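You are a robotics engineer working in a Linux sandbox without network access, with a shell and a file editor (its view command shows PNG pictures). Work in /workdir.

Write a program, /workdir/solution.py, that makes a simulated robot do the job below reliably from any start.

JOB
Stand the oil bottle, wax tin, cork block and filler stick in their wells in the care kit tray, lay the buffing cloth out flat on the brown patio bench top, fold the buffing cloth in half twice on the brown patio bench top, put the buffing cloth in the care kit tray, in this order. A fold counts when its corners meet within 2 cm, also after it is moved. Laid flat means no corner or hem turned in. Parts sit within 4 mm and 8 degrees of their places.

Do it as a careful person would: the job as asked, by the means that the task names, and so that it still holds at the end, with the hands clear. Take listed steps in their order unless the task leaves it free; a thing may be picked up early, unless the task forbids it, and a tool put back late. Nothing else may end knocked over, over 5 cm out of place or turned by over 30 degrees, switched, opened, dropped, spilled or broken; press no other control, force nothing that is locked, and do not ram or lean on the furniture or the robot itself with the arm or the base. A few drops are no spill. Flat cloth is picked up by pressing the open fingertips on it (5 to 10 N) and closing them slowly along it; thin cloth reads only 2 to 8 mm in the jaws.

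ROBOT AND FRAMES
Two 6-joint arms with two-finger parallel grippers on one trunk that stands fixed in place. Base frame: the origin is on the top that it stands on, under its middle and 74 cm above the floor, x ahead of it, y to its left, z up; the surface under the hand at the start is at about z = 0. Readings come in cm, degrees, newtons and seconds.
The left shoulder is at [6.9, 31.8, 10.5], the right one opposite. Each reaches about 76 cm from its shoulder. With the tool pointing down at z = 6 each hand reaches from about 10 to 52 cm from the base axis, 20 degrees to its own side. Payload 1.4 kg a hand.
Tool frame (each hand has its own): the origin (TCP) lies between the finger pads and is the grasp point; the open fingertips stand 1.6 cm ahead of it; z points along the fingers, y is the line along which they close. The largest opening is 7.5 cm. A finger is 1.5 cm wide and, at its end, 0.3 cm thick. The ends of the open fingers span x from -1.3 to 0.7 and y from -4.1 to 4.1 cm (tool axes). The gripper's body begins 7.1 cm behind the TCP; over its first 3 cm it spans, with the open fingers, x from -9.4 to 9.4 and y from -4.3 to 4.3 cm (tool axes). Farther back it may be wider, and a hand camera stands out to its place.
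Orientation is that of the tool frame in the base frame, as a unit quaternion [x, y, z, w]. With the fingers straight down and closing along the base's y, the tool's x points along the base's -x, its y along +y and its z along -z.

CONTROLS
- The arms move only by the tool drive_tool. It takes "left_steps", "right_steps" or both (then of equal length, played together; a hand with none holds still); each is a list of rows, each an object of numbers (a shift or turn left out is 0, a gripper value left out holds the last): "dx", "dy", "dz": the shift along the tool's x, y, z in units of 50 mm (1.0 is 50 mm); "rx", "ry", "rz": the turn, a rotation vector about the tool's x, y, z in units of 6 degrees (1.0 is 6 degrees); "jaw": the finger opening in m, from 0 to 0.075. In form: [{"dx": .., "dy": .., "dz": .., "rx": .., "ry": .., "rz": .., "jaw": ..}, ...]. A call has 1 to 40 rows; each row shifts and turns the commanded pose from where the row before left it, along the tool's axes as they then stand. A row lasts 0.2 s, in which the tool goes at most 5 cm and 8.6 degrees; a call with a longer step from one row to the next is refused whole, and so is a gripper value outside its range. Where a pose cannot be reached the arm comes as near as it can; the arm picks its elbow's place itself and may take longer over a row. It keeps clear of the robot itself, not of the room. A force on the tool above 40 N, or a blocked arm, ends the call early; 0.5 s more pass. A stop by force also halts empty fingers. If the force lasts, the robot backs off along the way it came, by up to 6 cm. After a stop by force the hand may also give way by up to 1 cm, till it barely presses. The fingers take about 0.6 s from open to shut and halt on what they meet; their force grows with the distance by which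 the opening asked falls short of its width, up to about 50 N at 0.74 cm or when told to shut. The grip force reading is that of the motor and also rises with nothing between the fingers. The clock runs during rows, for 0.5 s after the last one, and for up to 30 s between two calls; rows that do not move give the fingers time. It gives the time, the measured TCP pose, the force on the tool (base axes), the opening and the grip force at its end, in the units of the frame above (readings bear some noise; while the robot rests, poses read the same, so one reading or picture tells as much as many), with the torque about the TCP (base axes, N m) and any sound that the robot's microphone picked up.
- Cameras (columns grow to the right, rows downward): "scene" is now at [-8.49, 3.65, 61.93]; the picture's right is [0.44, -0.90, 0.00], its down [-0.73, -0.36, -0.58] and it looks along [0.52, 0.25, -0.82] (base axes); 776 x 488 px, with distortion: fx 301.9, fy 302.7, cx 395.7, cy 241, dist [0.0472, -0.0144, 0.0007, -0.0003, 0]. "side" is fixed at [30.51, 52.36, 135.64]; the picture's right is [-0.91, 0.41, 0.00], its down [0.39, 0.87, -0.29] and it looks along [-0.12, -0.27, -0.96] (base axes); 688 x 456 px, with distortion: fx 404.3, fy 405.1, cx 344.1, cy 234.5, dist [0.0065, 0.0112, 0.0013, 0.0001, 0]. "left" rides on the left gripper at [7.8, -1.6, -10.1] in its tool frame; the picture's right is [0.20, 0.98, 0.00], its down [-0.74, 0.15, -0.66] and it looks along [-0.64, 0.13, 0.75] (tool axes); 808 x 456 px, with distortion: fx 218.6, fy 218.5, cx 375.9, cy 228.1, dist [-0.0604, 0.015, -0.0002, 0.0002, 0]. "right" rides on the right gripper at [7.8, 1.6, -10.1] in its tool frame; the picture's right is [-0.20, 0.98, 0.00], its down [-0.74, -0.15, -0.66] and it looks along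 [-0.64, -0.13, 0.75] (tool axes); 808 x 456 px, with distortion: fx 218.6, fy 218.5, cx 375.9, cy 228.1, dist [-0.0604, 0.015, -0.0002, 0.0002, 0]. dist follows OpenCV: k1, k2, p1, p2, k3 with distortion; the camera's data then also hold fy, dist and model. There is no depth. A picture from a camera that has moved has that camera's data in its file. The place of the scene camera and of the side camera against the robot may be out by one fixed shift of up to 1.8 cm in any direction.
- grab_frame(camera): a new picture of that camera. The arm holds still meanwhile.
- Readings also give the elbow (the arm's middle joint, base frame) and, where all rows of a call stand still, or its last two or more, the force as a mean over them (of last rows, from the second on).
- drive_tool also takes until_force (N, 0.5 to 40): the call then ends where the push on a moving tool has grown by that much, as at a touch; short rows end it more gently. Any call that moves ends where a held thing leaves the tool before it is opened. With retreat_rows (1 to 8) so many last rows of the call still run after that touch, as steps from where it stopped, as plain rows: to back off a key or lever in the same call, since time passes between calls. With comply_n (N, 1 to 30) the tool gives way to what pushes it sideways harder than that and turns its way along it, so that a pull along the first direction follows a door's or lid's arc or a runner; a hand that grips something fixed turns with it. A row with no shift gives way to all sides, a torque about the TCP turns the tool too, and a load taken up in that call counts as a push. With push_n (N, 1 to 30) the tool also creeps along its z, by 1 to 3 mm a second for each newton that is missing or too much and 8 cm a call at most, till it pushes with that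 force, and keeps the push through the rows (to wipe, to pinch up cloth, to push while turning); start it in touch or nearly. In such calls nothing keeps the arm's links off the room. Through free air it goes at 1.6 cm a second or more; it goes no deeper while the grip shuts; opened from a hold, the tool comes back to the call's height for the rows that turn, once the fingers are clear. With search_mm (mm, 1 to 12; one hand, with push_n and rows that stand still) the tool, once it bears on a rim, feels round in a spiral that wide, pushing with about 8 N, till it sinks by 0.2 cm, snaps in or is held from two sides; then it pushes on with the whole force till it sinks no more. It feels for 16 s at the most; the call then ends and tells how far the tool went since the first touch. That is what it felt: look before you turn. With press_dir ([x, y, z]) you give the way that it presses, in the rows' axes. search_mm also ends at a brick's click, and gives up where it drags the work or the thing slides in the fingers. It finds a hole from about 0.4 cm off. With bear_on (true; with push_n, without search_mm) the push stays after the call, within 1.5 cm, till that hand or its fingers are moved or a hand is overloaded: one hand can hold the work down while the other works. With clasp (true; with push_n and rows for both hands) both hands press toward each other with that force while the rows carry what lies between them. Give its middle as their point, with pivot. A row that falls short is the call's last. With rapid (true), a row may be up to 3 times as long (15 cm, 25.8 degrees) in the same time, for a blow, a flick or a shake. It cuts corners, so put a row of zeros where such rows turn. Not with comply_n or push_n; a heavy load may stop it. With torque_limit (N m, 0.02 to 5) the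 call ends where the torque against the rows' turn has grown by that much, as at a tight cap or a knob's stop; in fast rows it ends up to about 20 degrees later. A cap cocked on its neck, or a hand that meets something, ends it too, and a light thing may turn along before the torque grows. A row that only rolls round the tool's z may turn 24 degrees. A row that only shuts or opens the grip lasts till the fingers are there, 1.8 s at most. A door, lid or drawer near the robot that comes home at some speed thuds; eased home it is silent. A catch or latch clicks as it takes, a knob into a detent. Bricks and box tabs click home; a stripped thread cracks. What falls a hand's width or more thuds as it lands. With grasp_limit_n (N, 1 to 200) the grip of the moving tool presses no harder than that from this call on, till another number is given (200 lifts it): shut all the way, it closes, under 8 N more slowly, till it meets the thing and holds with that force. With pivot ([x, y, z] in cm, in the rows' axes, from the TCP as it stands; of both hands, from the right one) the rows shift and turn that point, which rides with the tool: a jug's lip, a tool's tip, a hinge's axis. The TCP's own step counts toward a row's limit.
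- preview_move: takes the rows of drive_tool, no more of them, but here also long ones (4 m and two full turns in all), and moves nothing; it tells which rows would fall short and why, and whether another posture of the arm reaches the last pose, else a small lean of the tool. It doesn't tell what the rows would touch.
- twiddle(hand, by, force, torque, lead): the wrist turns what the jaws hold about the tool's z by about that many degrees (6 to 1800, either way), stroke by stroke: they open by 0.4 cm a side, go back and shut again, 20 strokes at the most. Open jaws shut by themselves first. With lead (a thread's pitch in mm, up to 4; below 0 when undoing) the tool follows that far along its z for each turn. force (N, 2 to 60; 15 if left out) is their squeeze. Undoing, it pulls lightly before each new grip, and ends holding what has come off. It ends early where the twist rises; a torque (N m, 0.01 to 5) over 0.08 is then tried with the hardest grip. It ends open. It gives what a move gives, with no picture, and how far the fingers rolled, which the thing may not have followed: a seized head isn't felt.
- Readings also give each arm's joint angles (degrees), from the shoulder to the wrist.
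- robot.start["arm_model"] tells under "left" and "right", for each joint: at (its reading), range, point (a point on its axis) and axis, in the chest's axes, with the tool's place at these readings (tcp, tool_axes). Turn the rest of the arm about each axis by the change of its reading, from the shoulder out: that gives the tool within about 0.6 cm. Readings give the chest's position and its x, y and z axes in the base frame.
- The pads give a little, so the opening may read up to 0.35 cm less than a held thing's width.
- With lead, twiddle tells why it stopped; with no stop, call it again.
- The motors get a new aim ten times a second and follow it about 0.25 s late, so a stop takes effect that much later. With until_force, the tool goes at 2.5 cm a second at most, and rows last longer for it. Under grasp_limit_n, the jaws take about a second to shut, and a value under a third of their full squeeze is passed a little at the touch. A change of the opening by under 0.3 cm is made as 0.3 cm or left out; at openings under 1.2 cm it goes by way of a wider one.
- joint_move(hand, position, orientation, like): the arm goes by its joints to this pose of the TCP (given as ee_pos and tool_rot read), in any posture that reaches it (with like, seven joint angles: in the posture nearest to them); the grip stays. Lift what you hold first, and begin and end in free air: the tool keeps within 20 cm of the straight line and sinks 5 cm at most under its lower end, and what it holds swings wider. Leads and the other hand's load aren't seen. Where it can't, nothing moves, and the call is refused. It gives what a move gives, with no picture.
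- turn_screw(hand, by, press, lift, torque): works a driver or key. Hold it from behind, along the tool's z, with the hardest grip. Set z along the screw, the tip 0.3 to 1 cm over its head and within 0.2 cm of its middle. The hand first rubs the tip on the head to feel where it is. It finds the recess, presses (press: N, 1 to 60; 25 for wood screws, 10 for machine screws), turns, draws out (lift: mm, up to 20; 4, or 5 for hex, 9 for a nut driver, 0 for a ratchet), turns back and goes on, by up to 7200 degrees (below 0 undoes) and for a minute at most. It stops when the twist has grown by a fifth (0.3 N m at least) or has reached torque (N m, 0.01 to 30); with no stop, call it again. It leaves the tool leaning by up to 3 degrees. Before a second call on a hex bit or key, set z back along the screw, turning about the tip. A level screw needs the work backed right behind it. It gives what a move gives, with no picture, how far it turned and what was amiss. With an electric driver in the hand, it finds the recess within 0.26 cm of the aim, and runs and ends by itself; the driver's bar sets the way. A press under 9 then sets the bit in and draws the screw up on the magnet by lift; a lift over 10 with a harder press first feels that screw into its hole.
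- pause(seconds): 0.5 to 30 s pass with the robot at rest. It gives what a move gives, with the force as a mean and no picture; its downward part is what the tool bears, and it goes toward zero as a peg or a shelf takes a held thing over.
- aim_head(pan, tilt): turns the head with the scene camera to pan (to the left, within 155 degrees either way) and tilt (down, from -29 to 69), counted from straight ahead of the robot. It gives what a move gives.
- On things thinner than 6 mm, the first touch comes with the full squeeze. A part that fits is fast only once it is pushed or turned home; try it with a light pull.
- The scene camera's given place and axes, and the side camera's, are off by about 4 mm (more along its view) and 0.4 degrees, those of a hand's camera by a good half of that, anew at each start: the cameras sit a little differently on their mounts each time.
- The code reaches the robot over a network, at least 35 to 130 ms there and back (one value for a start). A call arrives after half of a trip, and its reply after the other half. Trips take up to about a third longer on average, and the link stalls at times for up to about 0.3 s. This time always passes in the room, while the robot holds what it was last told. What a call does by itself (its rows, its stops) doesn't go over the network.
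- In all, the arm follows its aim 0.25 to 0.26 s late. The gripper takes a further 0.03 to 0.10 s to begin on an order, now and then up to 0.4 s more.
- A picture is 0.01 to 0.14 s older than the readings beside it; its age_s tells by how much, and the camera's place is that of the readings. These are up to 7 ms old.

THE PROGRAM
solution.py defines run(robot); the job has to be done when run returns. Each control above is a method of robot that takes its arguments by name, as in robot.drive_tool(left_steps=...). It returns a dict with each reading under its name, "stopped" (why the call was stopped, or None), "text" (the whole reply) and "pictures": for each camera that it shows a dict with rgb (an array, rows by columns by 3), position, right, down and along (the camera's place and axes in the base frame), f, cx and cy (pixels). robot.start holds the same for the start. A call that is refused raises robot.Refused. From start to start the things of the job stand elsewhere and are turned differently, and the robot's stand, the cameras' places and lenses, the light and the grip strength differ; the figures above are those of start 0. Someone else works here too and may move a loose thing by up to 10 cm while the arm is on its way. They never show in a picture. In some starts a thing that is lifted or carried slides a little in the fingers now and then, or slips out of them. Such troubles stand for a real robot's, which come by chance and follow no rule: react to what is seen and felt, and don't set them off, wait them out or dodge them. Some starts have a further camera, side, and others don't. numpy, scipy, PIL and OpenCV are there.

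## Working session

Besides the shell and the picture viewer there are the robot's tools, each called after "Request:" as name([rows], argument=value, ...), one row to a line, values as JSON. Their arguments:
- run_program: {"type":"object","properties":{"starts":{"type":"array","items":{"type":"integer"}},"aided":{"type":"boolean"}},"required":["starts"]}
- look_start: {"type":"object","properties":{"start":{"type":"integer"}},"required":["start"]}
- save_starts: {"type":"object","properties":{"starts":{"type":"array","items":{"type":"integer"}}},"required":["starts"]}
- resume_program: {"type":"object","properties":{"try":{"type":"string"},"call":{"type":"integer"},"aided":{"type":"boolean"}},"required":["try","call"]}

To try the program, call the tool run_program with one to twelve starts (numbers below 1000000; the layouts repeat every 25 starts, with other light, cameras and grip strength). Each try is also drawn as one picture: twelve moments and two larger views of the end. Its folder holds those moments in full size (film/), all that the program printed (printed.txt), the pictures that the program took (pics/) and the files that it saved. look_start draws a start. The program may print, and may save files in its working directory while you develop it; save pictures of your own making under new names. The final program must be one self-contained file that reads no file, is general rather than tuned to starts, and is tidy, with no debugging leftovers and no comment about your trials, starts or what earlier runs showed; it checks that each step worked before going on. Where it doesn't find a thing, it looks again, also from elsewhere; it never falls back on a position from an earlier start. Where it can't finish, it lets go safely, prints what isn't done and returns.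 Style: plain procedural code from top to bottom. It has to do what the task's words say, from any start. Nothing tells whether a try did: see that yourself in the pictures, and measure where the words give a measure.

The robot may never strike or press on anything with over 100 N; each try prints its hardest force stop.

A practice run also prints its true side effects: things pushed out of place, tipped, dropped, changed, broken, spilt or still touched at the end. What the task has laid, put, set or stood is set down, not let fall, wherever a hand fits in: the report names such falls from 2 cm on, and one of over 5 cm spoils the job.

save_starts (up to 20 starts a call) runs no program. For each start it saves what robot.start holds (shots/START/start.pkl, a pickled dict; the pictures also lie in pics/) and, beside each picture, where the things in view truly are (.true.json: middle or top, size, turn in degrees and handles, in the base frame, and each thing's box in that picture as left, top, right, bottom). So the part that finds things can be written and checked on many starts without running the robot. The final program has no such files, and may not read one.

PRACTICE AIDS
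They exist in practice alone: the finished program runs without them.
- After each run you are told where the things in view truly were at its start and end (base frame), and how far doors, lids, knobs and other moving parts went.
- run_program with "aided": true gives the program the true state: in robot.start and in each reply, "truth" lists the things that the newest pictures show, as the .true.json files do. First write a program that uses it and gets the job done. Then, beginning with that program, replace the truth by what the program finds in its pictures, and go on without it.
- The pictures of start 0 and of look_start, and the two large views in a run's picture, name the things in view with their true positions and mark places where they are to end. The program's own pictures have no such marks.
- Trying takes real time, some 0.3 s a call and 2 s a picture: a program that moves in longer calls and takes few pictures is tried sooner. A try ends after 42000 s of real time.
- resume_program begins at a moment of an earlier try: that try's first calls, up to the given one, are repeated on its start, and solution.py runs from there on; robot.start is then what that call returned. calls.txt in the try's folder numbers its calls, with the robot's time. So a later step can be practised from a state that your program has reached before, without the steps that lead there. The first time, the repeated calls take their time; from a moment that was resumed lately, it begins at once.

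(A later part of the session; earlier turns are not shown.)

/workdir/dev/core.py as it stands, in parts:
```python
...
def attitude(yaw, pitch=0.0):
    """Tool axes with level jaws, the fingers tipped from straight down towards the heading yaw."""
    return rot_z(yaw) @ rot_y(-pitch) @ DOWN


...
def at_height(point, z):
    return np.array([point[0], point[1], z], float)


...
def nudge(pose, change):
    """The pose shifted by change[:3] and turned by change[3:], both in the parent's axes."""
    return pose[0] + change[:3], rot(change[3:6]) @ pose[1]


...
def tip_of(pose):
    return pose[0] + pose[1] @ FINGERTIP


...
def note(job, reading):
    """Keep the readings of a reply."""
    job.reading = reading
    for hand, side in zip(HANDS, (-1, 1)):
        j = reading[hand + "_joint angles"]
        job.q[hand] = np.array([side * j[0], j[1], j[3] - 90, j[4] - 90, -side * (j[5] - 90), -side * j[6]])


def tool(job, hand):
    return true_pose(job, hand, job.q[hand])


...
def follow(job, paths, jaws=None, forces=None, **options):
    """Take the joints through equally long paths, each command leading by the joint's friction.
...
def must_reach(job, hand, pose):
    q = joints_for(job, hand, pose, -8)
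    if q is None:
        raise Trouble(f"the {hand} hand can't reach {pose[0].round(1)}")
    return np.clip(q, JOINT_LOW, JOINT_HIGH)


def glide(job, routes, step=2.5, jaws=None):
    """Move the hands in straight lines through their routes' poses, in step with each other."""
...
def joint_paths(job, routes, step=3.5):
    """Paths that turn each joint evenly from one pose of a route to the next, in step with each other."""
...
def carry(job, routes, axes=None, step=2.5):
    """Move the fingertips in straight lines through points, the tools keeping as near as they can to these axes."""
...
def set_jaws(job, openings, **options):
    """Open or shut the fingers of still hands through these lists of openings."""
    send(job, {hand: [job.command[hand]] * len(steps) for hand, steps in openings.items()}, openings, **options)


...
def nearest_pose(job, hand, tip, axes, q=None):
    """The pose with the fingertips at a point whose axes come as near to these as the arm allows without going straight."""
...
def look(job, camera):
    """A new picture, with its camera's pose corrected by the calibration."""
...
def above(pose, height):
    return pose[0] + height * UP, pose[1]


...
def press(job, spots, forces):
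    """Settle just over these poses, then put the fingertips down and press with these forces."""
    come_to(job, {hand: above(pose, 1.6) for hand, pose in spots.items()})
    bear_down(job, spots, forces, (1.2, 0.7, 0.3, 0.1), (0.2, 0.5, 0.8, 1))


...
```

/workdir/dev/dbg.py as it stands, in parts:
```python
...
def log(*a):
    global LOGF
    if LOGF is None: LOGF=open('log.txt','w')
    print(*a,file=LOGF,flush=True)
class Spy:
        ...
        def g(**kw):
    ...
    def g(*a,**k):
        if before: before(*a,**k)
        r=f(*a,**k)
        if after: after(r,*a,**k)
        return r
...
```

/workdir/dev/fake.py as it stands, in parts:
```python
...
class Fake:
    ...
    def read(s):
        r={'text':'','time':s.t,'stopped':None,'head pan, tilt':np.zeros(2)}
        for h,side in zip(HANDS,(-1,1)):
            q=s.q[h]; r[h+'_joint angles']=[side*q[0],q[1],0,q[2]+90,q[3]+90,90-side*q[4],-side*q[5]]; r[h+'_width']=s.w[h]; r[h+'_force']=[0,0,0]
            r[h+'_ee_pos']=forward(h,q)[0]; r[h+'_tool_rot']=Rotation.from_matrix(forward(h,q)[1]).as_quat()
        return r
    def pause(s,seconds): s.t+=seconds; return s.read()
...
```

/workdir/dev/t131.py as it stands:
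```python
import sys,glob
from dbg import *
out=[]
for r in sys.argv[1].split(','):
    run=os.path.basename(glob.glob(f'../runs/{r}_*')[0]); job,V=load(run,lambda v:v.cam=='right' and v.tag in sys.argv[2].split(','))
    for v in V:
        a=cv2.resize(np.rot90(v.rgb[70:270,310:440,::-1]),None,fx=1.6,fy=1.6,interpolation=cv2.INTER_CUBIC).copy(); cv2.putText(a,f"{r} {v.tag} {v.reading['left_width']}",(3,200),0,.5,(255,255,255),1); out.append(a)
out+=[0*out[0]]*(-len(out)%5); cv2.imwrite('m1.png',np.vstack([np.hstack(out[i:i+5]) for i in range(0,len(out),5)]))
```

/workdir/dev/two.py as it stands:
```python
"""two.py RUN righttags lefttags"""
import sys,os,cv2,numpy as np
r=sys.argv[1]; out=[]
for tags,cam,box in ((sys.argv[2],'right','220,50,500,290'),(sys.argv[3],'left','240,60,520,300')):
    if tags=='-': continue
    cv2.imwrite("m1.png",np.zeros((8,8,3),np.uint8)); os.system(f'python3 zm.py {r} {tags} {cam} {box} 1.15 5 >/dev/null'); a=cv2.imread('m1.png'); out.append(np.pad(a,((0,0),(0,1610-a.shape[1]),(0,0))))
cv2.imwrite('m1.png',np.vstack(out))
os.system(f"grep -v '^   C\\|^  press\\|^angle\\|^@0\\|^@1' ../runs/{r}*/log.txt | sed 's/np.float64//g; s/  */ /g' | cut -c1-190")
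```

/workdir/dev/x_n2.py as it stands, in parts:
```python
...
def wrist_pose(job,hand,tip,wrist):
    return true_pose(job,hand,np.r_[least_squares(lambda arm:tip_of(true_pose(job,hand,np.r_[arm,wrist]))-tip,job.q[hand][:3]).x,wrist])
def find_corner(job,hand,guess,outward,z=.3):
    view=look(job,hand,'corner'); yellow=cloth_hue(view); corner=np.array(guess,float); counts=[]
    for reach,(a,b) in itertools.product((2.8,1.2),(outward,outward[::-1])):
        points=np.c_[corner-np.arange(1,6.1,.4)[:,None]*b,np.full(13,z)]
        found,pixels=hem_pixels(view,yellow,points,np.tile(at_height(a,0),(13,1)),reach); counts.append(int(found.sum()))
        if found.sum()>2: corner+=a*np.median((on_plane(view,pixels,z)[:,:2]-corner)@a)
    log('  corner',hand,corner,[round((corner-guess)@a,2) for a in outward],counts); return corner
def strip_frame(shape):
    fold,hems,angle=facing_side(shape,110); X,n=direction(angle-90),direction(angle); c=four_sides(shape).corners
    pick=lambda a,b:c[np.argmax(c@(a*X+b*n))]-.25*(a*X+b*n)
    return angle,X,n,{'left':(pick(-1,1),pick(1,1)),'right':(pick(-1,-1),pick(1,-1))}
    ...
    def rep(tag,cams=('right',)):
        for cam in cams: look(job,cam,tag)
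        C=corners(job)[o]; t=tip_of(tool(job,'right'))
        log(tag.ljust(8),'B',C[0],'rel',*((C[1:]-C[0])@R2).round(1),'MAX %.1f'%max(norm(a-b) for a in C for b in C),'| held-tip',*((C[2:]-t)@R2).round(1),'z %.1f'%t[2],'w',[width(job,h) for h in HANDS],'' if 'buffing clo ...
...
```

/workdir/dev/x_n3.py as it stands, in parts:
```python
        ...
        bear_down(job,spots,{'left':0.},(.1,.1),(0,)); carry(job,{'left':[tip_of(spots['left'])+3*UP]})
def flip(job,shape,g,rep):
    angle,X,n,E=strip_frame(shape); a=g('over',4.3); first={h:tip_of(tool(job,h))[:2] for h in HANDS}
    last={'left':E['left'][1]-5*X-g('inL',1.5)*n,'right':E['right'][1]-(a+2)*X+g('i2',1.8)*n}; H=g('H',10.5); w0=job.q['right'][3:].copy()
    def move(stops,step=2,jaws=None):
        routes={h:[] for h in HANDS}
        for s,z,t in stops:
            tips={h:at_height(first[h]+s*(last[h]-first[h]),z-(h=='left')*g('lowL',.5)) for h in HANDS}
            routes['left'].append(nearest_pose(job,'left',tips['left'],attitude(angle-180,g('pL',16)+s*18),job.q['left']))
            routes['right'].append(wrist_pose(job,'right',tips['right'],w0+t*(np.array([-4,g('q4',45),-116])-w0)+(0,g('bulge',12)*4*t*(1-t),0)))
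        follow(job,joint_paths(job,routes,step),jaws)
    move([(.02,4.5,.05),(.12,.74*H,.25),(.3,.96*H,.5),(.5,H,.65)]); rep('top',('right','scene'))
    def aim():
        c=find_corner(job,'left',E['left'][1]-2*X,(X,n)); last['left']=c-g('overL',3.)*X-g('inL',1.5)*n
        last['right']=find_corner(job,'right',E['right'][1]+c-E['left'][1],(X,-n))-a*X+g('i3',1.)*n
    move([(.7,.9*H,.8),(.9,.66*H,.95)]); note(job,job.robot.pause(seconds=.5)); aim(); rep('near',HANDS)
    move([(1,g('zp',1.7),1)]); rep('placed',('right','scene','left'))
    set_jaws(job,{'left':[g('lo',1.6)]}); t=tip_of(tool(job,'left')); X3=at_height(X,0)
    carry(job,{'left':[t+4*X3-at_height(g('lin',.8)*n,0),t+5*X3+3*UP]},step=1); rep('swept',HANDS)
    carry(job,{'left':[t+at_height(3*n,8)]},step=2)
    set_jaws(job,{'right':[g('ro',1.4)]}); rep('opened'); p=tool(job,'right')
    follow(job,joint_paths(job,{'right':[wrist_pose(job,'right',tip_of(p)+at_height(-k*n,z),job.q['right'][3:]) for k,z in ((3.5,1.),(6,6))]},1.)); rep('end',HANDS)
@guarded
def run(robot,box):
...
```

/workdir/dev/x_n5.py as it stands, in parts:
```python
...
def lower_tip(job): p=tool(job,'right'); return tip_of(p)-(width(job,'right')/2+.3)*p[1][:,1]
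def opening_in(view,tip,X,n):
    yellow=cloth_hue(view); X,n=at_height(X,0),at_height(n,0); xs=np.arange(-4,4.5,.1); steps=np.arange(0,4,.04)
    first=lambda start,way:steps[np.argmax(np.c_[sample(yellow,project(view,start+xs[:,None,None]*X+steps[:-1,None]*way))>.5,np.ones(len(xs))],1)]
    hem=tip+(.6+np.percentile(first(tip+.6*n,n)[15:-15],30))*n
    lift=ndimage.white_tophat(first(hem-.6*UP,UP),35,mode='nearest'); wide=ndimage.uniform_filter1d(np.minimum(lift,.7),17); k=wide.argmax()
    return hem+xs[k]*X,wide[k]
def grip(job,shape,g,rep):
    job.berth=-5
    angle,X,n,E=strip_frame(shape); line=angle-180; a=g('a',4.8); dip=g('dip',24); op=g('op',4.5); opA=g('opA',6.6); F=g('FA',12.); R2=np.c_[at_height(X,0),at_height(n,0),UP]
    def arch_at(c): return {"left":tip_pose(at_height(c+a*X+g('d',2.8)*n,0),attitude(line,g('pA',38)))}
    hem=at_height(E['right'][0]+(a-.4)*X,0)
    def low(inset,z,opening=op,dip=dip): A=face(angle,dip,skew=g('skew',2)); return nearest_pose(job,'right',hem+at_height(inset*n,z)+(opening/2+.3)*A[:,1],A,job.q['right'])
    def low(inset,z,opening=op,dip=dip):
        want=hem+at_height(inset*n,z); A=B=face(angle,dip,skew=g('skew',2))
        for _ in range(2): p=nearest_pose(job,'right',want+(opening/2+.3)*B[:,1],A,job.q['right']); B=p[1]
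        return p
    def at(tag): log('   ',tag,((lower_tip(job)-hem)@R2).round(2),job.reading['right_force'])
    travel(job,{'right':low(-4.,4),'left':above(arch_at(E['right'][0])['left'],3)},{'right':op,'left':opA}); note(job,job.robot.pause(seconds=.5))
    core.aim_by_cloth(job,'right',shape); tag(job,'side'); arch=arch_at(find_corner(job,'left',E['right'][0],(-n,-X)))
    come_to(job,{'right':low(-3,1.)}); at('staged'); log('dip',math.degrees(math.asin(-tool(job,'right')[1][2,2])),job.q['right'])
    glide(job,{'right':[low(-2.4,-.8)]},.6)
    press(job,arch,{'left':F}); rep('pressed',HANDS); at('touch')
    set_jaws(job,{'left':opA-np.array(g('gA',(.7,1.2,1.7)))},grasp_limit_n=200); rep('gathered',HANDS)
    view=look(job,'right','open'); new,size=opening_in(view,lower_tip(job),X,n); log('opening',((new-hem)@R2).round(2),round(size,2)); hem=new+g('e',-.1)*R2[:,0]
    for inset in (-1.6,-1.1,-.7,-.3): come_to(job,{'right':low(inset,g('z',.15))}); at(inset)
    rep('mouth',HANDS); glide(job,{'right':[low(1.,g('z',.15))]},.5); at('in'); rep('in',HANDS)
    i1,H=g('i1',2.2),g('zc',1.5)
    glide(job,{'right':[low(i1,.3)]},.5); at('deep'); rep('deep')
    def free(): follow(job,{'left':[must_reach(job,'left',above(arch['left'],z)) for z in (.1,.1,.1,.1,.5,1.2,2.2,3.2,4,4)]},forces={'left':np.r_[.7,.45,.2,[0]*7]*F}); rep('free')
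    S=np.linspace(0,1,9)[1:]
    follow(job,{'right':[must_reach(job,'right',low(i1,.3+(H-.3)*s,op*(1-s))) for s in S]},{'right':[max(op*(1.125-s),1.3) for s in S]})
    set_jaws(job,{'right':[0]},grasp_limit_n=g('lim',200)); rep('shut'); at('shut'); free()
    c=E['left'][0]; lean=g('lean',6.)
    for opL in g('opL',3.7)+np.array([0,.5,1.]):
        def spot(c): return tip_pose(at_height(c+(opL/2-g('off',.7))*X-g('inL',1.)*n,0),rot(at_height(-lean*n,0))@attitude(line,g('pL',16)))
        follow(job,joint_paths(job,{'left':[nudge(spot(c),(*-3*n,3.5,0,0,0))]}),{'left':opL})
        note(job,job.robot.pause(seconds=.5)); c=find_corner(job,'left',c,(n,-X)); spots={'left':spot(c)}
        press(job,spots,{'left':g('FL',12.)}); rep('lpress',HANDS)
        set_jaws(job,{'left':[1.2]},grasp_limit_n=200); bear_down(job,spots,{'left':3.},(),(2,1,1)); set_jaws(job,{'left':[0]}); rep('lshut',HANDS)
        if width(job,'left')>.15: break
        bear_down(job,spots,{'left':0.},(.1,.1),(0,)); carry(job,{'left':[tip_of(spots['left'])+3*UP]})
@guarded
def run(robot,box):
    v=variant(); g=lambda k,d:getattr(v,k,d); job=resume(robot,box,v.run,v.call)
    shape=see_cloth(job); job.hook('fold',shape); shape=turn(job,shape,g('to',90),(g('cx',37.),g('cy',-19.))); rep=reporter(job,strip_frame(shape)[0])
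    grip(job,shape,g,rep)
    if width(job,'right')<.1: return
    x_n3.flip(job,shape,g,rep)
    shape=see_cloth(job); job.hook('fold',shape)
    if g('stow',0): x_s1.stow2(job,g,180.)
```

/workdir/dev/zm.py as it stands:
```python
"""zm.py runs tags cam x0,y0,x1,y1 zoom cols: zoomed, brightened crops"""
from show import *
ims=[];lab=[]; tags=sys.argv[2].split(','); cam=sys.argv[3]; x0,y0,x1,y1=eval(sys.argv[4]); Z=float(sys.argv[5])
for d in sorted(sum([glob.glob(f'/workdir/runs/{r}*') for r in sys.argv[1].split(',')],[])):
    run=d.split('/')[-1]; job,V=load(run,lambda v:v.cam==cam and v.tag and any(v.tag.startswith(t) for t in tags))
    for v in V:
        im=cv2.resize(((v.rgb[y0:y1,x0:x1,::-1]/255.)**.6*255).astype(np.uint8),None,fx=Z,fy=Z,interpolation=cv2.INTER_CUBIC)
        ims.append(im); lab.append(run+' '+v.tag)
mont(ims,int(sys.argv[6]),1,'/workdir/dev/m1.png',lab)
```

```bash
cd /workdir/dev; cat > three.py <<'EOF'
"""three.py RUN closetags righttags lefttags"""
import sys,os,cv2,numpy as np
os.system(f'python3 t131.py {sys.argv[1]} {sys.argv[2]}'); a=cv2.imread('m1.png'); os.system(f'python3 two.py {sys.argv[1]} {sys.argv[3]} {sys.argv[4]}'); b=cv2.imread('m1.png')
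cv2.imwrite('m1.png',np.vstack([a,b[:,:1600]]))
EOF
python3 three.py 181 gathered,mouth,in,deep,shut free,top,placed,opened,end mouth,lpress,lshut,placed,swept
```

```text
VARIANT run='125_start130',call=7,over=4.6,inL=1.
aim right [ 1.07 -0.88 0. ] [ 0.03 0.05 -0.35 0.37] 61 0.2
 corner left [ 18.29 -27.03] [(0.0), (0.29)] [0, 11, 0, 12]
 staged [ 0.17 -3.12 0.94] [-4.0, 1.7, 1.6]
dip 24.434167915362096 [-38.7 27.7 32.9 -10.3 48.6 58.1]
pressed B [ 53.9 -27.8 0.2] rel [-0.5 0.4 0.1] [-35.6 -0.1 0.3] [-35.2 -0.2 0. ] MAX 35.6 | held-tip [-4.6 1. -2.3] [-4.2 0.9 -2.6] z 2.8 w [6.57, 4.51] 
 touch [-0.12 -2.23 0.41] [0.2, -7.5, 8.4]
gathered B [ 53.3 -28. 0.2] rel [-0.7 0.4 0.2] [-34.5 0.1 0.1] [-34.3 0.2 -0.1] MAX 34.5 | held-tip [-4.1 0.9 -2.5] [-3.9 1. -2.7] z 2.8 w [4.79, 4.51] 
opening [-1.42 -0.49 0.41] 0.55
 -1.6 [ 0.15 -1.59 0.3 ] [3.0, -1.3, -1.4]
 -1.1 [-0.12 -1.1 0.17] [0.9, -4.3, -2.1]
 -0.7 [-0.19 -0.69 0.1 ] [2.1, -5.2, -1.8]
 -0.3 [-0. -0.4 0.06] [1.1, -4.8, -2.5]
mouth B [ 53.3 -28. 0.2] rel [-0.7 0.4 0.2] [-34.5 0.1 0.1] [-34.3 0.2 -0.1] MAX 34.5 | held-tip [-2.6 -0.6 -2.5] [-2.4 -0.5 -2.7] z 2.8 w [4.79, 4.54] 
 in [0.01 0.87 0.14] [2.1, -3.9, -1.9]
in B [ 53.3 -28. 0.2] rel [-0.7 0.4 0.2] [-34.5 0.1 0.4] [-34.2 0.1 0.3] MAX 34.5 | held-tip [-2.7 -1.9 -2.3] [-2.4 -1.9 -2.4] z 2.9 w [4.79, 4.54] 
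SHORT ["right hand out of reach, approached as far as the arm can: row 2 (row 2: the arm would meet the robot's body; short by 0.3 cm and 0.0 degrees)"] [[21.0, -23.0, 2.0], [22.0, -27.0, 3.
FAILED .py", line 35, in grip
 glide(job,{'right':[low(i1,.3)]},.5); at('deep'); rep('deep')
 ~~~~~^^^^^^^^^^^^^^^^^^^^^^^^^^^^^^^
 File "/workdir/dev/core.py", line 714, in glide
 follow(job, {hand: [must_reach(job, hand, blend(route[leg], route[leg + 1], mark - leg)) for leg, mark in places]
 ~~~~~~^^^^^^^^^^^^^^^^^^^^^^^^^^^^^^^^^^^^^^^^^^^^^^^^^^^^^^^^^^^^^^^^^^^^^^^^^^^^^^^^^^^^^^^^^^^^^^^^^^^^^^^^^^^
 for hand, route in routes.items()}, jaws)
 ^^^^^^^^^^^^^^^^^^^^^^^^^^^^^^^^^^^^^^^^^
 File "/workdir/dev/core.py", line 684, in follow
 send(job, commands, jaws, **options)
 ~~~~^^^^^^^^^^^^^^^^^^^^^^^^^^^^^^^^
 File "/workdir/dev/core.py", line 651, in send
 raise Trouble(problem)
core.Trouble: right hand out of reach, approached as far as the arm can: row 2 (row 2: the arm would meet the robot's body; short by 0.3 cm and 0.0 degrees)
Traceback (most recent call last):
  File "/workdir/dev/zm.py", line 9, in <module>
    mont(ims,int(sys.argv[6]),1,'/workdir/dev/m1.png',lab)
    ~~~~^^^^^^^^^^^^^^^^^^^^^^^^^^^^^^^^^^^^^^^^^^^^^^^^^^
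  File "/workdir/dev/mont.py", line 5, in mont
    h=max(i.shape[0] for i in ims); w=max(i.shape[1] for i in ims)
ValueError: max() iterable argument is empty
```

View /workdir/dev/m1.png

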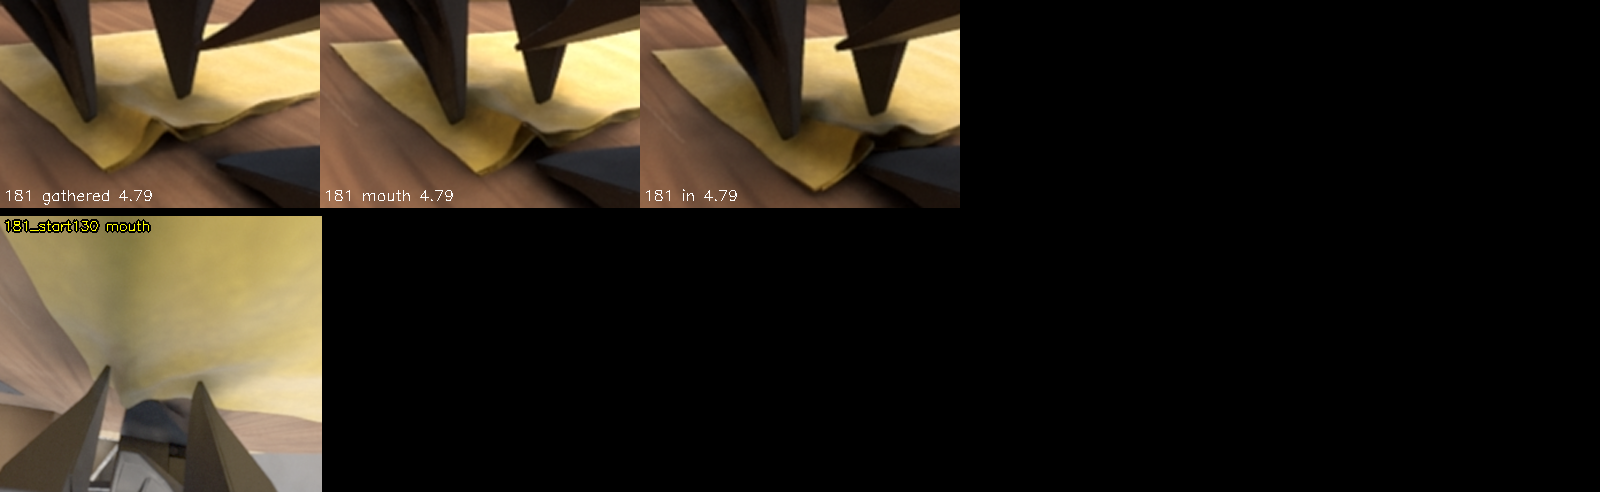

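```bash
cd /workdir/dev; python3 - <<'EOF'
s=open('x_n5.py').read()
s=s.replace("def opening_in(view,tip,X,n):","def opening_in(view,tip,X,n,middle):").replace("17); k=wide.argmax()","17)*(abs(xs-(middle-tip)@X)<2); k=wide.argmax()").replace("opening_in(view,lower_tip(job),X,n)","opening_in(view,lower_tip(job),X,n,at_height(E['right'][0]+a*X,0))")
s=s.replace("g('cx',37.)","g('cx',40.5)").replace("x_n3.flip(","flip(")
s=s.replace("@guarded","""def flip(job,shape,g,rep):
    angle,X,n,E=strip_frame(shape); a=job.overhang+g('over',0); first={h:tip_of(tool(job,h))[:2] for h in HANDS}; drag=g('drag',7.); inL=g('inL',1.)
    last={'left':E['left'][1]-(3+drag)*X-inL*n,'right':E['right'][1]-(a+drag)*X+g('i2',1.8)*n}; H=g('H',12.5); w0=job.q['right'][3:].copy()
    def move(stops,step=2,jaws=None):
        routes={h:[] for h in HANDS}
        for s,z,t in stops:
            tips={h:at_height(first[h]+s*(last[h]-first[h]),z-(h=='left')*g('lowL',.5)*(z<3)-(h=='right')*(a-3)*z/H*(z>3)) for h in HANDS}
            routes['left'].append(nearest_pose(job,'left',tips['left'],attitude(angle-180,g('pL',16)+s*10),job.q['left']))
            routes['right'].append(wrist_pose(job,'right',tips['right'],w0+t*(np.array([-4,g('q4',45),-116])-w0)+(0,g('bulge',12)*4*t*(1-t),0)))
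        follow(job,joint_paths(job,routes,step),jaws)
    move([(.02,4.5,.05),(.04,.8*H,.25),(.15,H,.45),(.4,.98*H,.62)]); rep('top',('right','scene'))
    def aim():
        c=find_corner(job,'left',E['left'][1]-drag*X,(X,n)); last['left']=c-g('overL',3.)*X-inL*n
        last['right']=find_corner(job,'right',E['right'][1]+c-E['left'][1],(X,-n))-a*X+g('i3',1.)*n
    move([(.65,.82*H,.8),(.88,.56*H,.95)]); note(job,job.robot.pause(seconds=.5)); aim(); rep('near',HANDS)
    move([(1,g('zp',1.7),1)]); rep('placed',('right','scene','left')); log('axes',tool(job,'right')[1].T.round(2).tolist())
    set_jaws(job,{'left':[g('lo',1.6)]}); t=tip_of(tool(job,'left')); X3=at_height(X,0)
    carry(job,{'left':[t+4*X3-at_height(g('lin',.8)*n,0),t+5*X3+3*UP]},step=1); rep('swept',HANDS)
    carry(job,{'left':[t+at_height(3*n,8)]},step=2)
    set_jaws(job,{'right':[g('ro',1.4)]}); rep('opened'); p=tool(job,'right')
    follow(job,joint_paths(job,{'right':[wrist_pose(job,'right',tip_of(p)+at_height(-k*n,z),job.q['right'][3:]) for k,z in ((3.5,1.),(6,6))]},1.)); rep('end',HANDS)
@guarded""")
s=s.replace("hem=new+g('e',-.1)*R2[:,0]","hem=new+g('e',-.1)*R2[:,0]; job.overhang=(hem[:2]-E['right'][0])@X; log('overhang',job.overhang)")
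open('x_n5.py','w').write(s)
EOF
cp x_n5.py ../solution.py; echo "run='125_start130',call=7" > queue.txt
```

```text
(no output)
```

Request:
resume_program(try="163_start130", call=357, aided=true)

```text
start 130: the program ran to its end; ended at 789 s after 84 calls; force stops 0; side effects: none; picture: runs/182_start130/film.png
truly, at the start (base frame, cm): worktop oil bottle middle [50.2, 34.7, 5.2], turned 119.0 degrees; wax tin middle [39.8, -10.5, 1.9], turned -20.0 degrees; cork block middle [54.2, 0.0, 1.9], turned 137.0 degrees; filler stick middle [59.3, 22.9, 3.4], turned 0.0 degrees; buffing cloth middle [9.4, 66.1, 2.1], its own corners [[22.5, 68.5, 0.4], [10.2, 70.7, 0.1], [-3.1, 69.0, 0.1], [5.3, 56.1, 0.1]], 20% lying open; brown patio bench top top [27.0, -15.0, 0.0], turned -90.0 degrees; care kit tray top [28.6, 17.0, 0.6], turned -90.0 degrees; care kit tray middle [32.5, 17.0, 1.8], turned 90.0 degrees
truly, at the end (base frame, cm): worktop oil bottle middle [44.7, 8.1, 5.8], turned 55.0 degrees; wax tin middle [44.5, 14.8, 2.5], turned -19.0 degrees; cork block middle [44.6, 21.9, 2.5], turned -90.0 degrees; filler stick middle [44.7, 26.8, 4.0], turned -13.0 degrees; buffing cloth middle [43.9, -20.7, 0.4], its own corners [[51.8, -28.4, 0.7], [54.4, -27.8, 0.3], [54.9, -28.2, 0.2], [50.8, -28.7, 1.0]], 28% lying open; brown patio bench top top [27.0, -15.0, 0.0], turned -90.0 degrees; care kit tray top [28.6, 17.0, 0.6], turned -90.0 degrees; care kit carton middle [4.5, -61.0, 5.5], turned 96.0 degrees
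```

```bash
cd /workdir/dev; python3 three.py 182 gathered,mouth,in,deep,shut free,top,placed,opened,end mouth,lpress,lshut,placed,swept
```

```text
VARIANT run='125_start130',call=7
aim right [ 1.07 -0.96 0. ] [ 0.05 0.05 -0.26 0.12] 64 0.2
 corner left [ 21.55 -26.86] [(0.0), (0.23)] [0, 13, 0, 13]
 staged [ 0.1 -3.15 0.94] [-2.6, 2.3, 1.4]
dip 24.362721002548902 [-34.8 30.2 27.5 -10.9 52.3 53.1]
pressed B [ 57.1 -28.3 0.2] rel [-0.5 0.4 0.1] [-35.5 0.1 0.1] [-35.1 0. -0.1] MAX 35.5 | held-tip [-4.5 1.2 -2.4] [-4.1 1.1 -2.6] z 2.7 w [6.58, 4.51] 
 touch [-0.16 -2.35 0.32] [0.0, -6.0, 8.7]
gathered B [ 56.3 -28.5 0.3] rel [-0.6 0.4 0.1] [-34.2 0.3 -0.1] [-34. 0.3 -0.2] MAX 34.2 | held-tip [-4. 1.1 -2.5] [-3.8 1.1 -2.6] z 2.7 w [4.84, 4.51] 
opening [-1.46 -0.54 0.32] 0.55
overhang 2.8360788907971406
 -1.6 [ 0.12 -1.42 0.23] [3.8, -2.3, -1.9]
 -1.1 [-0.07 -1.06 0.16] [1.5, -4.2, -2.0]
 -0.7 [-0.13 -0.8 0.13] [1.9, -4.9, -1.6]
 -0.3 [-0.11 -0.37 0.06] [2.2, -4.6, -2.0]
mouth B [ 56.3 -28.5 0.3] rel [-0.6 0.4 0.1] [-34.2 0.3 -0.1] [-34. 0.3 -0.2] MAX 34.2 | held-tip [-2.4 -0.4 -2.6] [-2.2 -0.4 -2.7] z 2.8 w [4.84, 4.54] 
 in [-0.1 0.82 0.05] [1.2, -4.5, -1.8]
in B [ 56.3 -28.5 0.3] rel [-0.6 0.4 0.1] [-34.2 0.3 0.3] [-33.9 0.3 0.2] MAX 34.2 | held-tip [-2.4 -1.6 -2.1] [-2.1 -1.6 -2.2] z 2.7 w [4.84, 4.54] 
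 deep [-0.04 2.01 0.17] [2.8, -4.3, -2.3]
deep B [ 56.3 -28.5 0.3] rel [-0.6 0.4 0.1] [-34.2 0.4 0.7] [-33.4 0.4 0.7] MAX 34.2 | held-tip [-2.5 -2.7 -1.9] [-1.7 -2.7 -1.9] z 2.9 w [4.84, 4.54] 
shut B [ 55.7 -28.9 0.2] rel [-0.5 0.4 0.1] [-34.1 2.1 2.2] [-32.9 1.3 1.6] MAX 34.2 | held-tip [-3.2 -0.5 0.5] [-2. -1.3 -0.1] z 1.9 w [4.84, 0.23] 
 shut [0.29 2.05 1.16] [-1.9, 4.9, -0.2]
free B [ 55.7 -28.9 0.2] rel [-0.6 0.4 0.1] [-34.3 1.9 2.2] [-33. 1.3 1.9] MAX 34.4 | held-tip [-3.3 -0.8 0.4] [-2. -1.3 0.1] z 2.0 w [4.81, 0.23] 
 corner left [ 21.66 -10.79] [(-1.27), (0.92)] [13, 6, 13, 6]
lpress B [ 55.7 -28.9 0.2] rel [-0.6 0.4 0.1] [-34.3 1.9 2.3] [-33. 1.2 1.9] MAX 34.4 | held-tip [-3.4 -0.7 0.5] [-2. -1.4 0.1] z 2.0 w [3.7, 0.23] 
STOPPED drive_tool stopped in row 3 (left hand): the held thing left the tool; the commanded pose is now the measured one
lshut B [ 55.2 -27.9 0.2] rel [-0.5 0.4 0.1] [-33.7 0.9 2.4] [-32.3 0.2 1.8] MAX 33.8 | held-tip [-3.3 -0.7 0.6] [-1.9 -1.4 -0. ] z 2.0 w [0.42, 0.23] 
top B [ 54.3 -28.2 0.2] rel [-0.5 0.4 0.1] [-20.3 2.2 16. ] [-21. 1.5 15.1] MAX 25.9 | held-tip [-0.1 0.3 3.8] [-0.7 -0.5 2.9] z 12.4 w [0.16, 0.23] 
 corner left [ 51.02 -11.6 ] [(0.0), (-0.72)] [0, 13, 0, 13]
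 corner right [ 50.69 -29.3 ] [(-0.0), (0.37)] [0, 13, 0, 13]
near B [ 54.3 -28.2 0.2] rel [-0.5 0.4 0.1] [-6.4 2.4 9.4] [-8.1 2.2 9.8] MAX 12.9 | held-tip [2.9 0.6 2.4] [1.2 0.4 2.8] z 7.2 w [0.16, 0.23] 
placed B [ 54.8 -28.1 0.2] rel [-0.6 0.3 0.1] [-3.5 0.3 3.1] [-5.1 0.4 4.1] MAX 6.6 | held-tip [3.4 0.4 1.4] [1.8 0.6 2.4] z 1.9 w [0.16, 0.23] 
axes [[0.85, 0.4, 0.34], [0.51, -0.46, -0.72], [-0.13, 0.79, -0.6]]
swept B [ 54.9 -28.2 0.2] rel [-0.6 0.4 0.1] [-3.6 0.3 3. ] [-5.3 0.5 4.1] MAX 6.7 | held-tip [3.3 0.4 1.3] [1.6 0.7 2.4] z 1.9 w [1.56, 0.23] 
opened B [ 54.9 -28.2 0.2] rel [-0.6 0.4 0.1] [-3.4 -0. 2. ] [-4.7 -0.1 2.9] MAX 5.5 | held-tip [3.6 0.2 0.3] [2.3 0.1 1.2] z 1.9 w [1.56, 1.43] 
end B [ 54.9 -28.2 0.2] rel [-0.5 0.4 0.1] [-3.1 -0.3 0.5] [-4.1 -0.6 0.8] MAX 4.2 | held-tip [ 4.3 5.7 -6.8] [ 3.3 5.4 -6.5] z 7.5 w [1.56, 1.43] 
@2 fold call 84 t 789 open 0.28 cover 0.29 sides [18.7 18.7 20. 17.9] gaps [0.3 0.5 0.8 0.5] pairs [0.6 1.1 2.7 3.1 3.8 4.2] w [1.56, 1.43]
```

View /workdir/dev/m1.png

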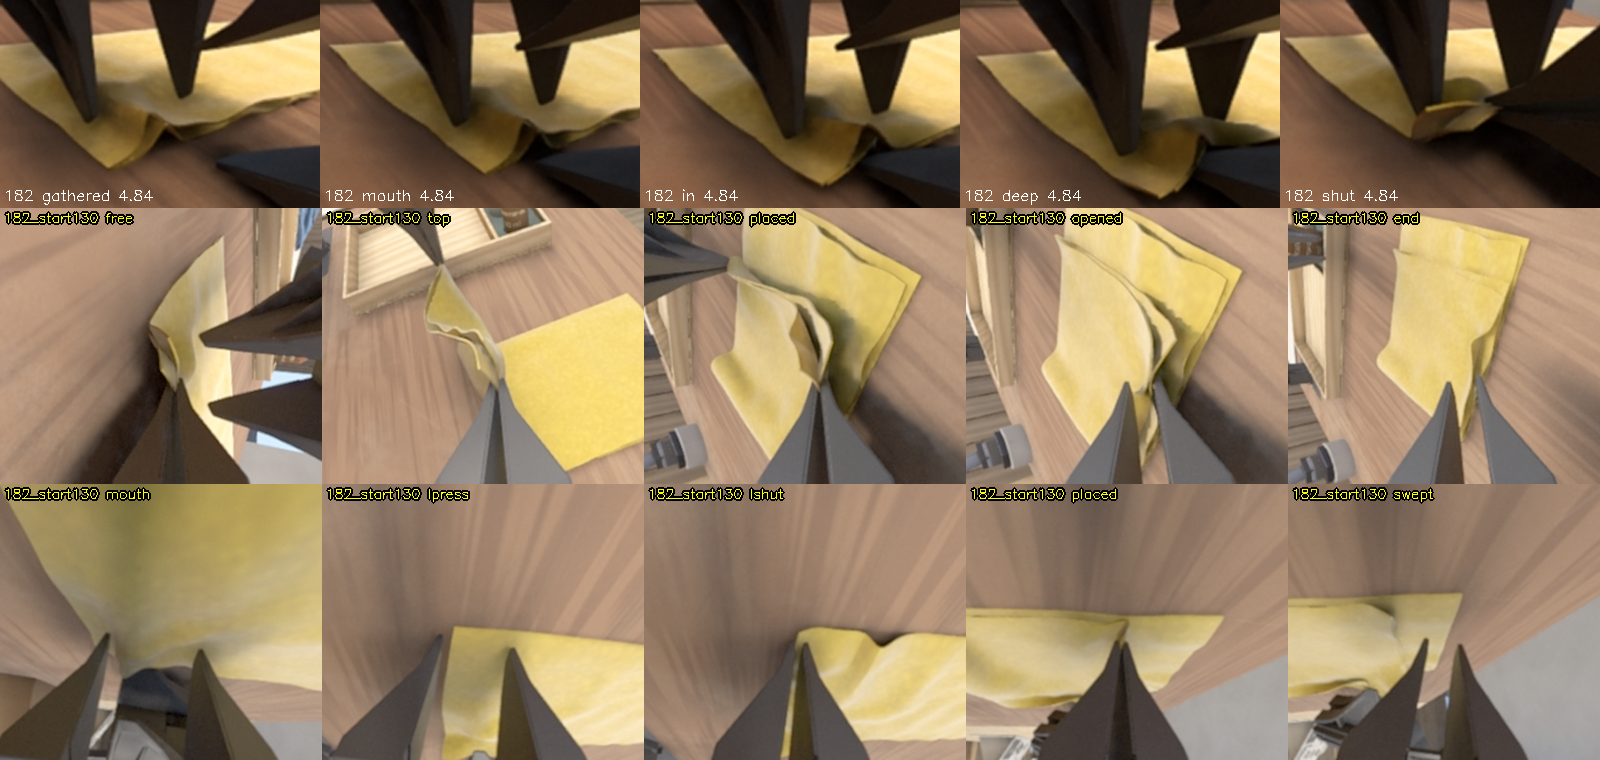

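```bash
cd /workdir/dev; grep -h "^lshut\|^top" ../runs/17[1-7]*/log.txt | sed 's/.* w //' | tr '\n' ' '; python3 - <<'EOF'
s=open('x_n5.py').read()
s=s.replace("low(1.,g('z',.15))","low(g('i0',1.5),g('z',.15))")
s=s.replace("    glide(job,{'right':[low(i1,.3)]},.5); at('deep'); rep('deep')\n","")
s=s.replace("    S=np.linspace(0,1,9)[1:]\n","    free(); glide(job,{'right':[low(i1,.3)]},.5); at('deep'); rep('deep')\n    S=np.linspace(0,1,9)[1:]\n").replace("at('shut'); free()","at('shut')")
s=s.replace("g('drag',7.)","g('drag',2.5)").replace("g('H',12.5)","g('H',11.5)")
s=s.replace("set_jaws(job,{'left':[0]}); rep('lshut'","set_jaws(job,{'left':[g('jL',0)]}); rep('lshut'")
open('x_n5.py','w').write(s)
EOF
cp x_n5.py ../solution.py; echo "run='125_start130',call=7,jL=.3" > queue.txt
```

```text
[0.39, 0.23]  [0.24, 0.2]  [0.26, 0.33]  [0.26, 0.32]  [0.26, 0.29]  [0.26, 0.29]  [0.38, 0.2]  [0.2, 0.18]  [0.01, 0.29]  [0.0, 0.27]  [0.0, 0.16]  [0.29, 0.16]  [0.29, 0.16]  
```

Request:
resume_program(try="163_start130", call=357, aided=true)

```text
start 130: the program ran to its end; ended at 786 s after 84 calls; force stops 0; side effects: none; picture: runs/183_start130/film.png
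truly, at the start (base frame, cm): worktop oil bottle middle [50.2, 34.7, 5.2], turned 119.0 degrees; wax tin middle [39.8, -10.5, 1.9], turned -20.0 degrees; cork block middle [54.2, 0.0, 1.9], turned 137.0 degrees; filler stick middle [59.3, 22.9, 3.4], turned 0.0 degrees; buffing cloth middle [9.4, 66.1, 2.1], its own corners [[22.5, 68.5, 0.4], [10.2, 70.7, 0.1], [-3.1, 69.0, 0.1], [5.3, 56.1, 0.1]], 20% lying open; brown patio bench top top [27.0, -15.0, 0.0], turned -90.0 degrees; care kit tray top [28.6, 17.0, 0.6], turned -90.0 degrees; care kit tray middle [32.5, 17.0, 1.8], turned 90.0 degrees
truly, at the end (base frame, cm): worktop oil bottle middle [44.7, 8.1, 5.8], turned 55.0 degrees; wax tin middle [44.5, 14.8, 2.5], turned -19.0 degrees; cork block middle [44.6, 21.9, 2.5], turned -90.0 degrees; filler stick middle [44.7, 26.8, 4.0], turned -13.0 degrees; buffing cloth middle [42.5, -20.6, 0.6], its own corners [[50.5, -31.1, 1.2], [56.1, -26.8, 0.3], [56.6, -27.2, 0.2], [21.3, -26.9, 0.4]], 41% lying open; brown patio bench top top [27.0, -15.0, 0.0], turned -90.0 degrees; care kit tray top [28.6, 17.0, 0.6], turned -90.0 degrees; care kit carton middle [4.5, -61.0, 5.5], turned 96.0 degrees
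```

```bash
cd /workdir/dev; python3 three.py 183 mouth,in,free,deep,shut lshut,top,placed,opened,end lpress,lshut,near,placed,swept
```

```text
VARIANT run='125_start130',call=7,jL=.3
aim right [ 1.09 -0.93 0. ] [ 0.04 0.06 -0.19 0.2 ] 64 0.2
 corner left [ 21.48 -27.03] [(0.0), (0.1)] [0, 13, 0, 13]
 staged [ 0.1 -3.19 0.91] [-2.9, 1.6, 0.6]
dip 24.344775748269143 [-34.9 30.7 27. -10. 51.5 54.3]
pressed B [ 56.9 -28.2 0.2] rel [-0.5 0.5 0.1] [-35.2 0. 0.2] [-34.8 -0.1 0. ] MAX 35.2 | held-tip [-4.2 0.8 -2.3] [-3.8 0.7 -2.5] z 2.7 w [6.57, 4.51] 
 touch [-0.16 -2.22 0.34] [1.3, -5.0, 7.2]
gathered B [ 56.9 -28.1 0.2] rel [-0.5 0.4 0.2] [-35. 0.1 1.1] [-34.7 -0.2 0. ] MAX 35.0 | held-tip [-4. 1. -1.4] [-3.7 0.7 -2.5] z 2.7 w [4.77, 4.51] 
opening [ 1.64 -1.01 0.34] 0.19
overhang 5.942018314171329
 -1.6 [ 0.09 -1.63 0.11] [-3.1, 2.3, 0.7]
 -1.1 [-0.16 -1.03 0.09] [2.1, -3.9, -1.3]
 -0.7 [-0.1 -0.71 0.24] [2.4, -4.2, -1.9]
 -0.3 [-0.1 -0.4 0.13] [3.3, -4.8, -2.6]
mouth B [ 56.9 -28.1 0.2] rel [-0.5 0.4 0.2] [-35. 0.1 1.1] [-34.7 -0.2 0. ] MAX 35.0 | held-tip [-5.5 0. -1.5] [-5.2 -0.3 -2.6] z 2.8 w [4.77, 4.54] 
 in [-0.18 0.93 0.1 ] [0.3, -9.8, -1.2]
in B [ 56.9 -28.1 0.2] rel [-0.5 0.4 0.2] [-35. 0.2 1.2] [-34.6 -0.2 0. ] MAX 35.0 | held-tip [-5.4 -1.2 -1.4] [-5. -1.6 -2.6] z 2.8 w [4.79, 4.54] 
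free B [ 56.9 -28.1 0.2] rel [-0.5 0.4 0.2] [-35.2 0.3 0. ] [-34.6 0.1 -0.1] MAX 35.2 | held-tip [-5.8 -1.6 -2.7] [-5.2 -1.8 -2.8] z 2.9 w [4.75, 4.54] 
 deep [ 0.02 1.88 -0. ] [2.7, -5.7, -2.0]
deep B [ 56.9 -28.1 0.2] rel [-0.5 0.4 0.2] [-35.2 0.3 0.2] [-34.5 0.1 -0.1] MAX 35.2 | held-tip [-5.8 -2.1 -2.3] [-5.1 -2.3 -2.6] z 2.7 w [4.77, 4.53] 
shut B [ 56.9 -28.1 0.2] rel [-0.5 0.4 0.2] [-35.1 0.2 0.3] [-34.8 0.1 0. ] MAX 35.1 | held-tip [-5.9 -1.6 -1.7] [-5.6 -1.7 -2. ] z 2.2 w [4.75, 0.15] 
 shut [0.21 2.27 1.49] [-2.3, 4.7, 1.5]
 corner left [ 22.07 -10.87] [(-1.13), (0.18)] [13, 7, 13, 7]
lpress B [ 56.9 -28.1 0.2] rel [-0.5 0.4 0.2] [-35.1 0.2 0.3] [-34.8 0.1 0. ] MAX 35.1 | held-tip [-6. -1.5 -1.7] [-5.7 -1.6 -2. ] z 2.2 w [3.64, 0.15] 
STOPPED drive_tool stopped in row 3 (left hand): the held thing left the tool; the commanded pose is now the measured one
lshut B [ 56. -26.8 0.2] rel [-0.6 0.3 0.1] [-34.1 -1.1 0.1] [-34.8 -1.1 -0.1] MAX 34.8 | held-tip [-5.9 -1.4 -1.9] [-6.6 -1.5 -2.1] z 2.2 w [0.4, 0.15] 
top B [ 56. -26.8 0.2] rel [-0.5 0.3 0.1] [-22. -2.7 9.9] [-34.6 -2.1 0. ] MAX 34.6 | held-tip [-2.3 -3.1 1.8] [-14.9 -2.5 -8.1] z 8.3 w [0.4, 0.15] 
 corner left [56.66 -9.95] [(1.6), (1.0)] [13, 13, 13, 13]
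 corner right [ 56.67 -27.66] [(-0.0), (0.31)] [0, 12, 2, 12]
near B [ 56.1 -26.8 0.2] rel [-0.6 0.3 0.1] [-10.3 -1.7 8.5] [-34.9 -1.8 0.1] MAX 34.9 | held-tip [-0.7 -2.1 3.7] [-25.3 -2.1 -4.7] z 5.0 w [0.4, 0.15] 
placed B [ 56.5 -26.7 0.1] rel [-0.5 0.3 0.2] [-6.5 -1.6 5.9] [-35.3 -1.3 0.3] MAX 35.3 | held-tip [-0.7 -1.7 4.1] [-29.5 -1.4 -1.5] z 1.9 w [0.4, 0.15] 
axes [[0.79, 0.46, 0.4], [0.6, -0.45, -0.67], [-0.13, 0.77, -0.63]]
swept B [ 56.6 -27.2 0.2] rel [-0.5 0.4 0.1] [-6.6 -1.1 5.8] [-35.3 -0.4 0.2] MAX 35.3 | held-tip [-0.7 -1.8 4.1] [-29.4 -1. -1.5] z 1.9 w [1.6, 0.15] 
opened B [ 56.6 -27.2 0.2] rel [-0.5 0.4 0.1] [-6.9 -0.8 6.2] [-35.3 -0.4 0.2] MAX 35.3 | held-tip [-1. -1.5 4.5] [-29.4 -1. -1.5] z 1.9 w [1.6, 1.35] 
end B [ 56.6 -27.2 0.2] rel [-0.5 0.4 0.1] [-6. -4. 1.] [-35.3 -0.4 0.2] MAX 35.3 | held-tip [ 0.2 1.3 -6.1] [-29. 4.9 -6.9] z 7.3 w [1.6, 1.35] 
@2 fold call 84 t 786 open 0.41 cover 0.42 sides [14.6 27.9 38.2 21.4] gaps [0.5 0.1 2.2 3.5] pairs [ 0.6 7.1 7.3 29.5 34.8 35.3] w [1.6, 1.35]
```

View /workdir/dev/m1.png

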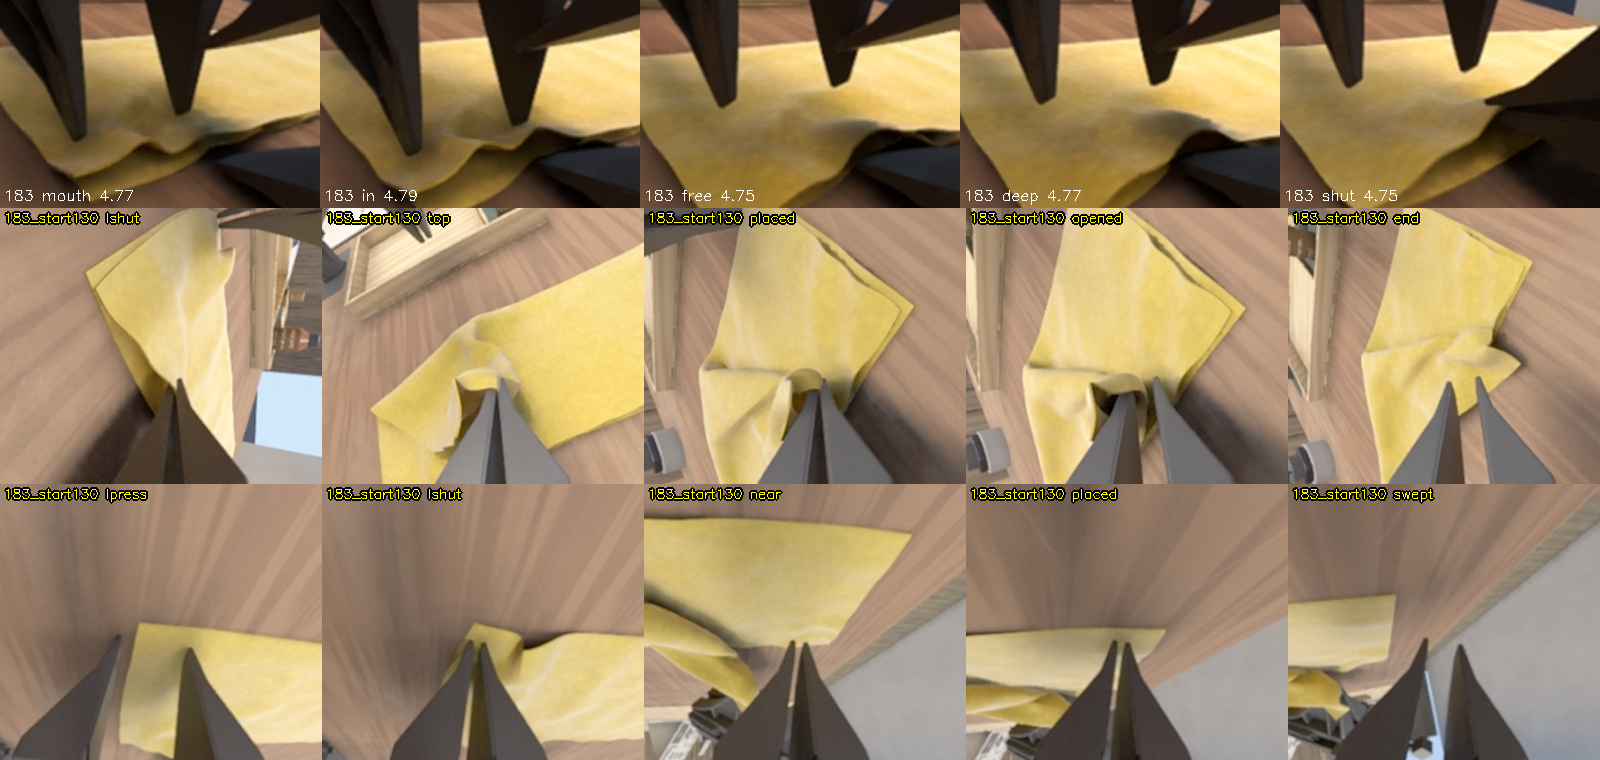

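```bash
cd /workdir/dev; python3 - <<'EOF'
s=open('x_n2.py').read()
s=s.replace("itertools.product((2.8,1.2),","itertools.product((4.2,1.2),")
open('x_n2.py','w').write(s)
s=open('x_n5.py').read()
a=s.index("    press(job,arch,{'left':F})"); b=s.index("    for inset in (-1.6")
s=s[:a]+"""    def free(): follow(job,{'left':[must_reach(job,'left',above(arch['left'],z)) for z in (.1,.1,.1,.1,.5,1.2,2.2,3.2,4,4)]},forces={'left':np.r_[.7,.45,.2,[0]*7]*F}); rep('free')
    for attempt in range(4):
        press(job,arch,{'left':F}); rep('pressed',HANDS); at('touch')
        for gA in g('gA',(1.8,2.6)):
            set_jaws(job,{'left':[opA-gA]},grasp_limit_n=200); rep('gathered',HANDS)
            view=look(job,'right','open'); new,size=opening_in(view,lower_tip(job),X,n,at_height(E['right'][0]+a*X,0)); log('opening',((new-hem)@R2).round(2),round(size,2))
            if size>.42: break
        else:
            free(); opA+=.3; set_jaws(job,{'left':[opA]}); arch={'left':nudge(arch['left'],(*(.15*X-.3*n),0,0,0,0))}; continue
        break
    hem=new+g('e',-.1)*R2[:,0]; job.overhang=(hem[:2]-E['right'][0])@X; log('overhang',job.overhang)
"""+s[b:]
a=s.rindex("    def free():"); b=s.index("    free(); glide")
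s=s[:a]+s[b:]
s=s.replace("g('a',4.8)","g('a',4.6)").replace("g('opA',6.6)","g('opA',6.3)").replace("g('over',0)","g('over',.8)").replace("g('opL',3.7)","g('opL',4.1)").replace("g('off',.7)","g('off',.6)")
open('x_n5.py','w').write(s)
EOF
cp x_n5.py ../solution.py; echo "run='125_start130',call=7" > queue.txt
```

```text
(no output)
```

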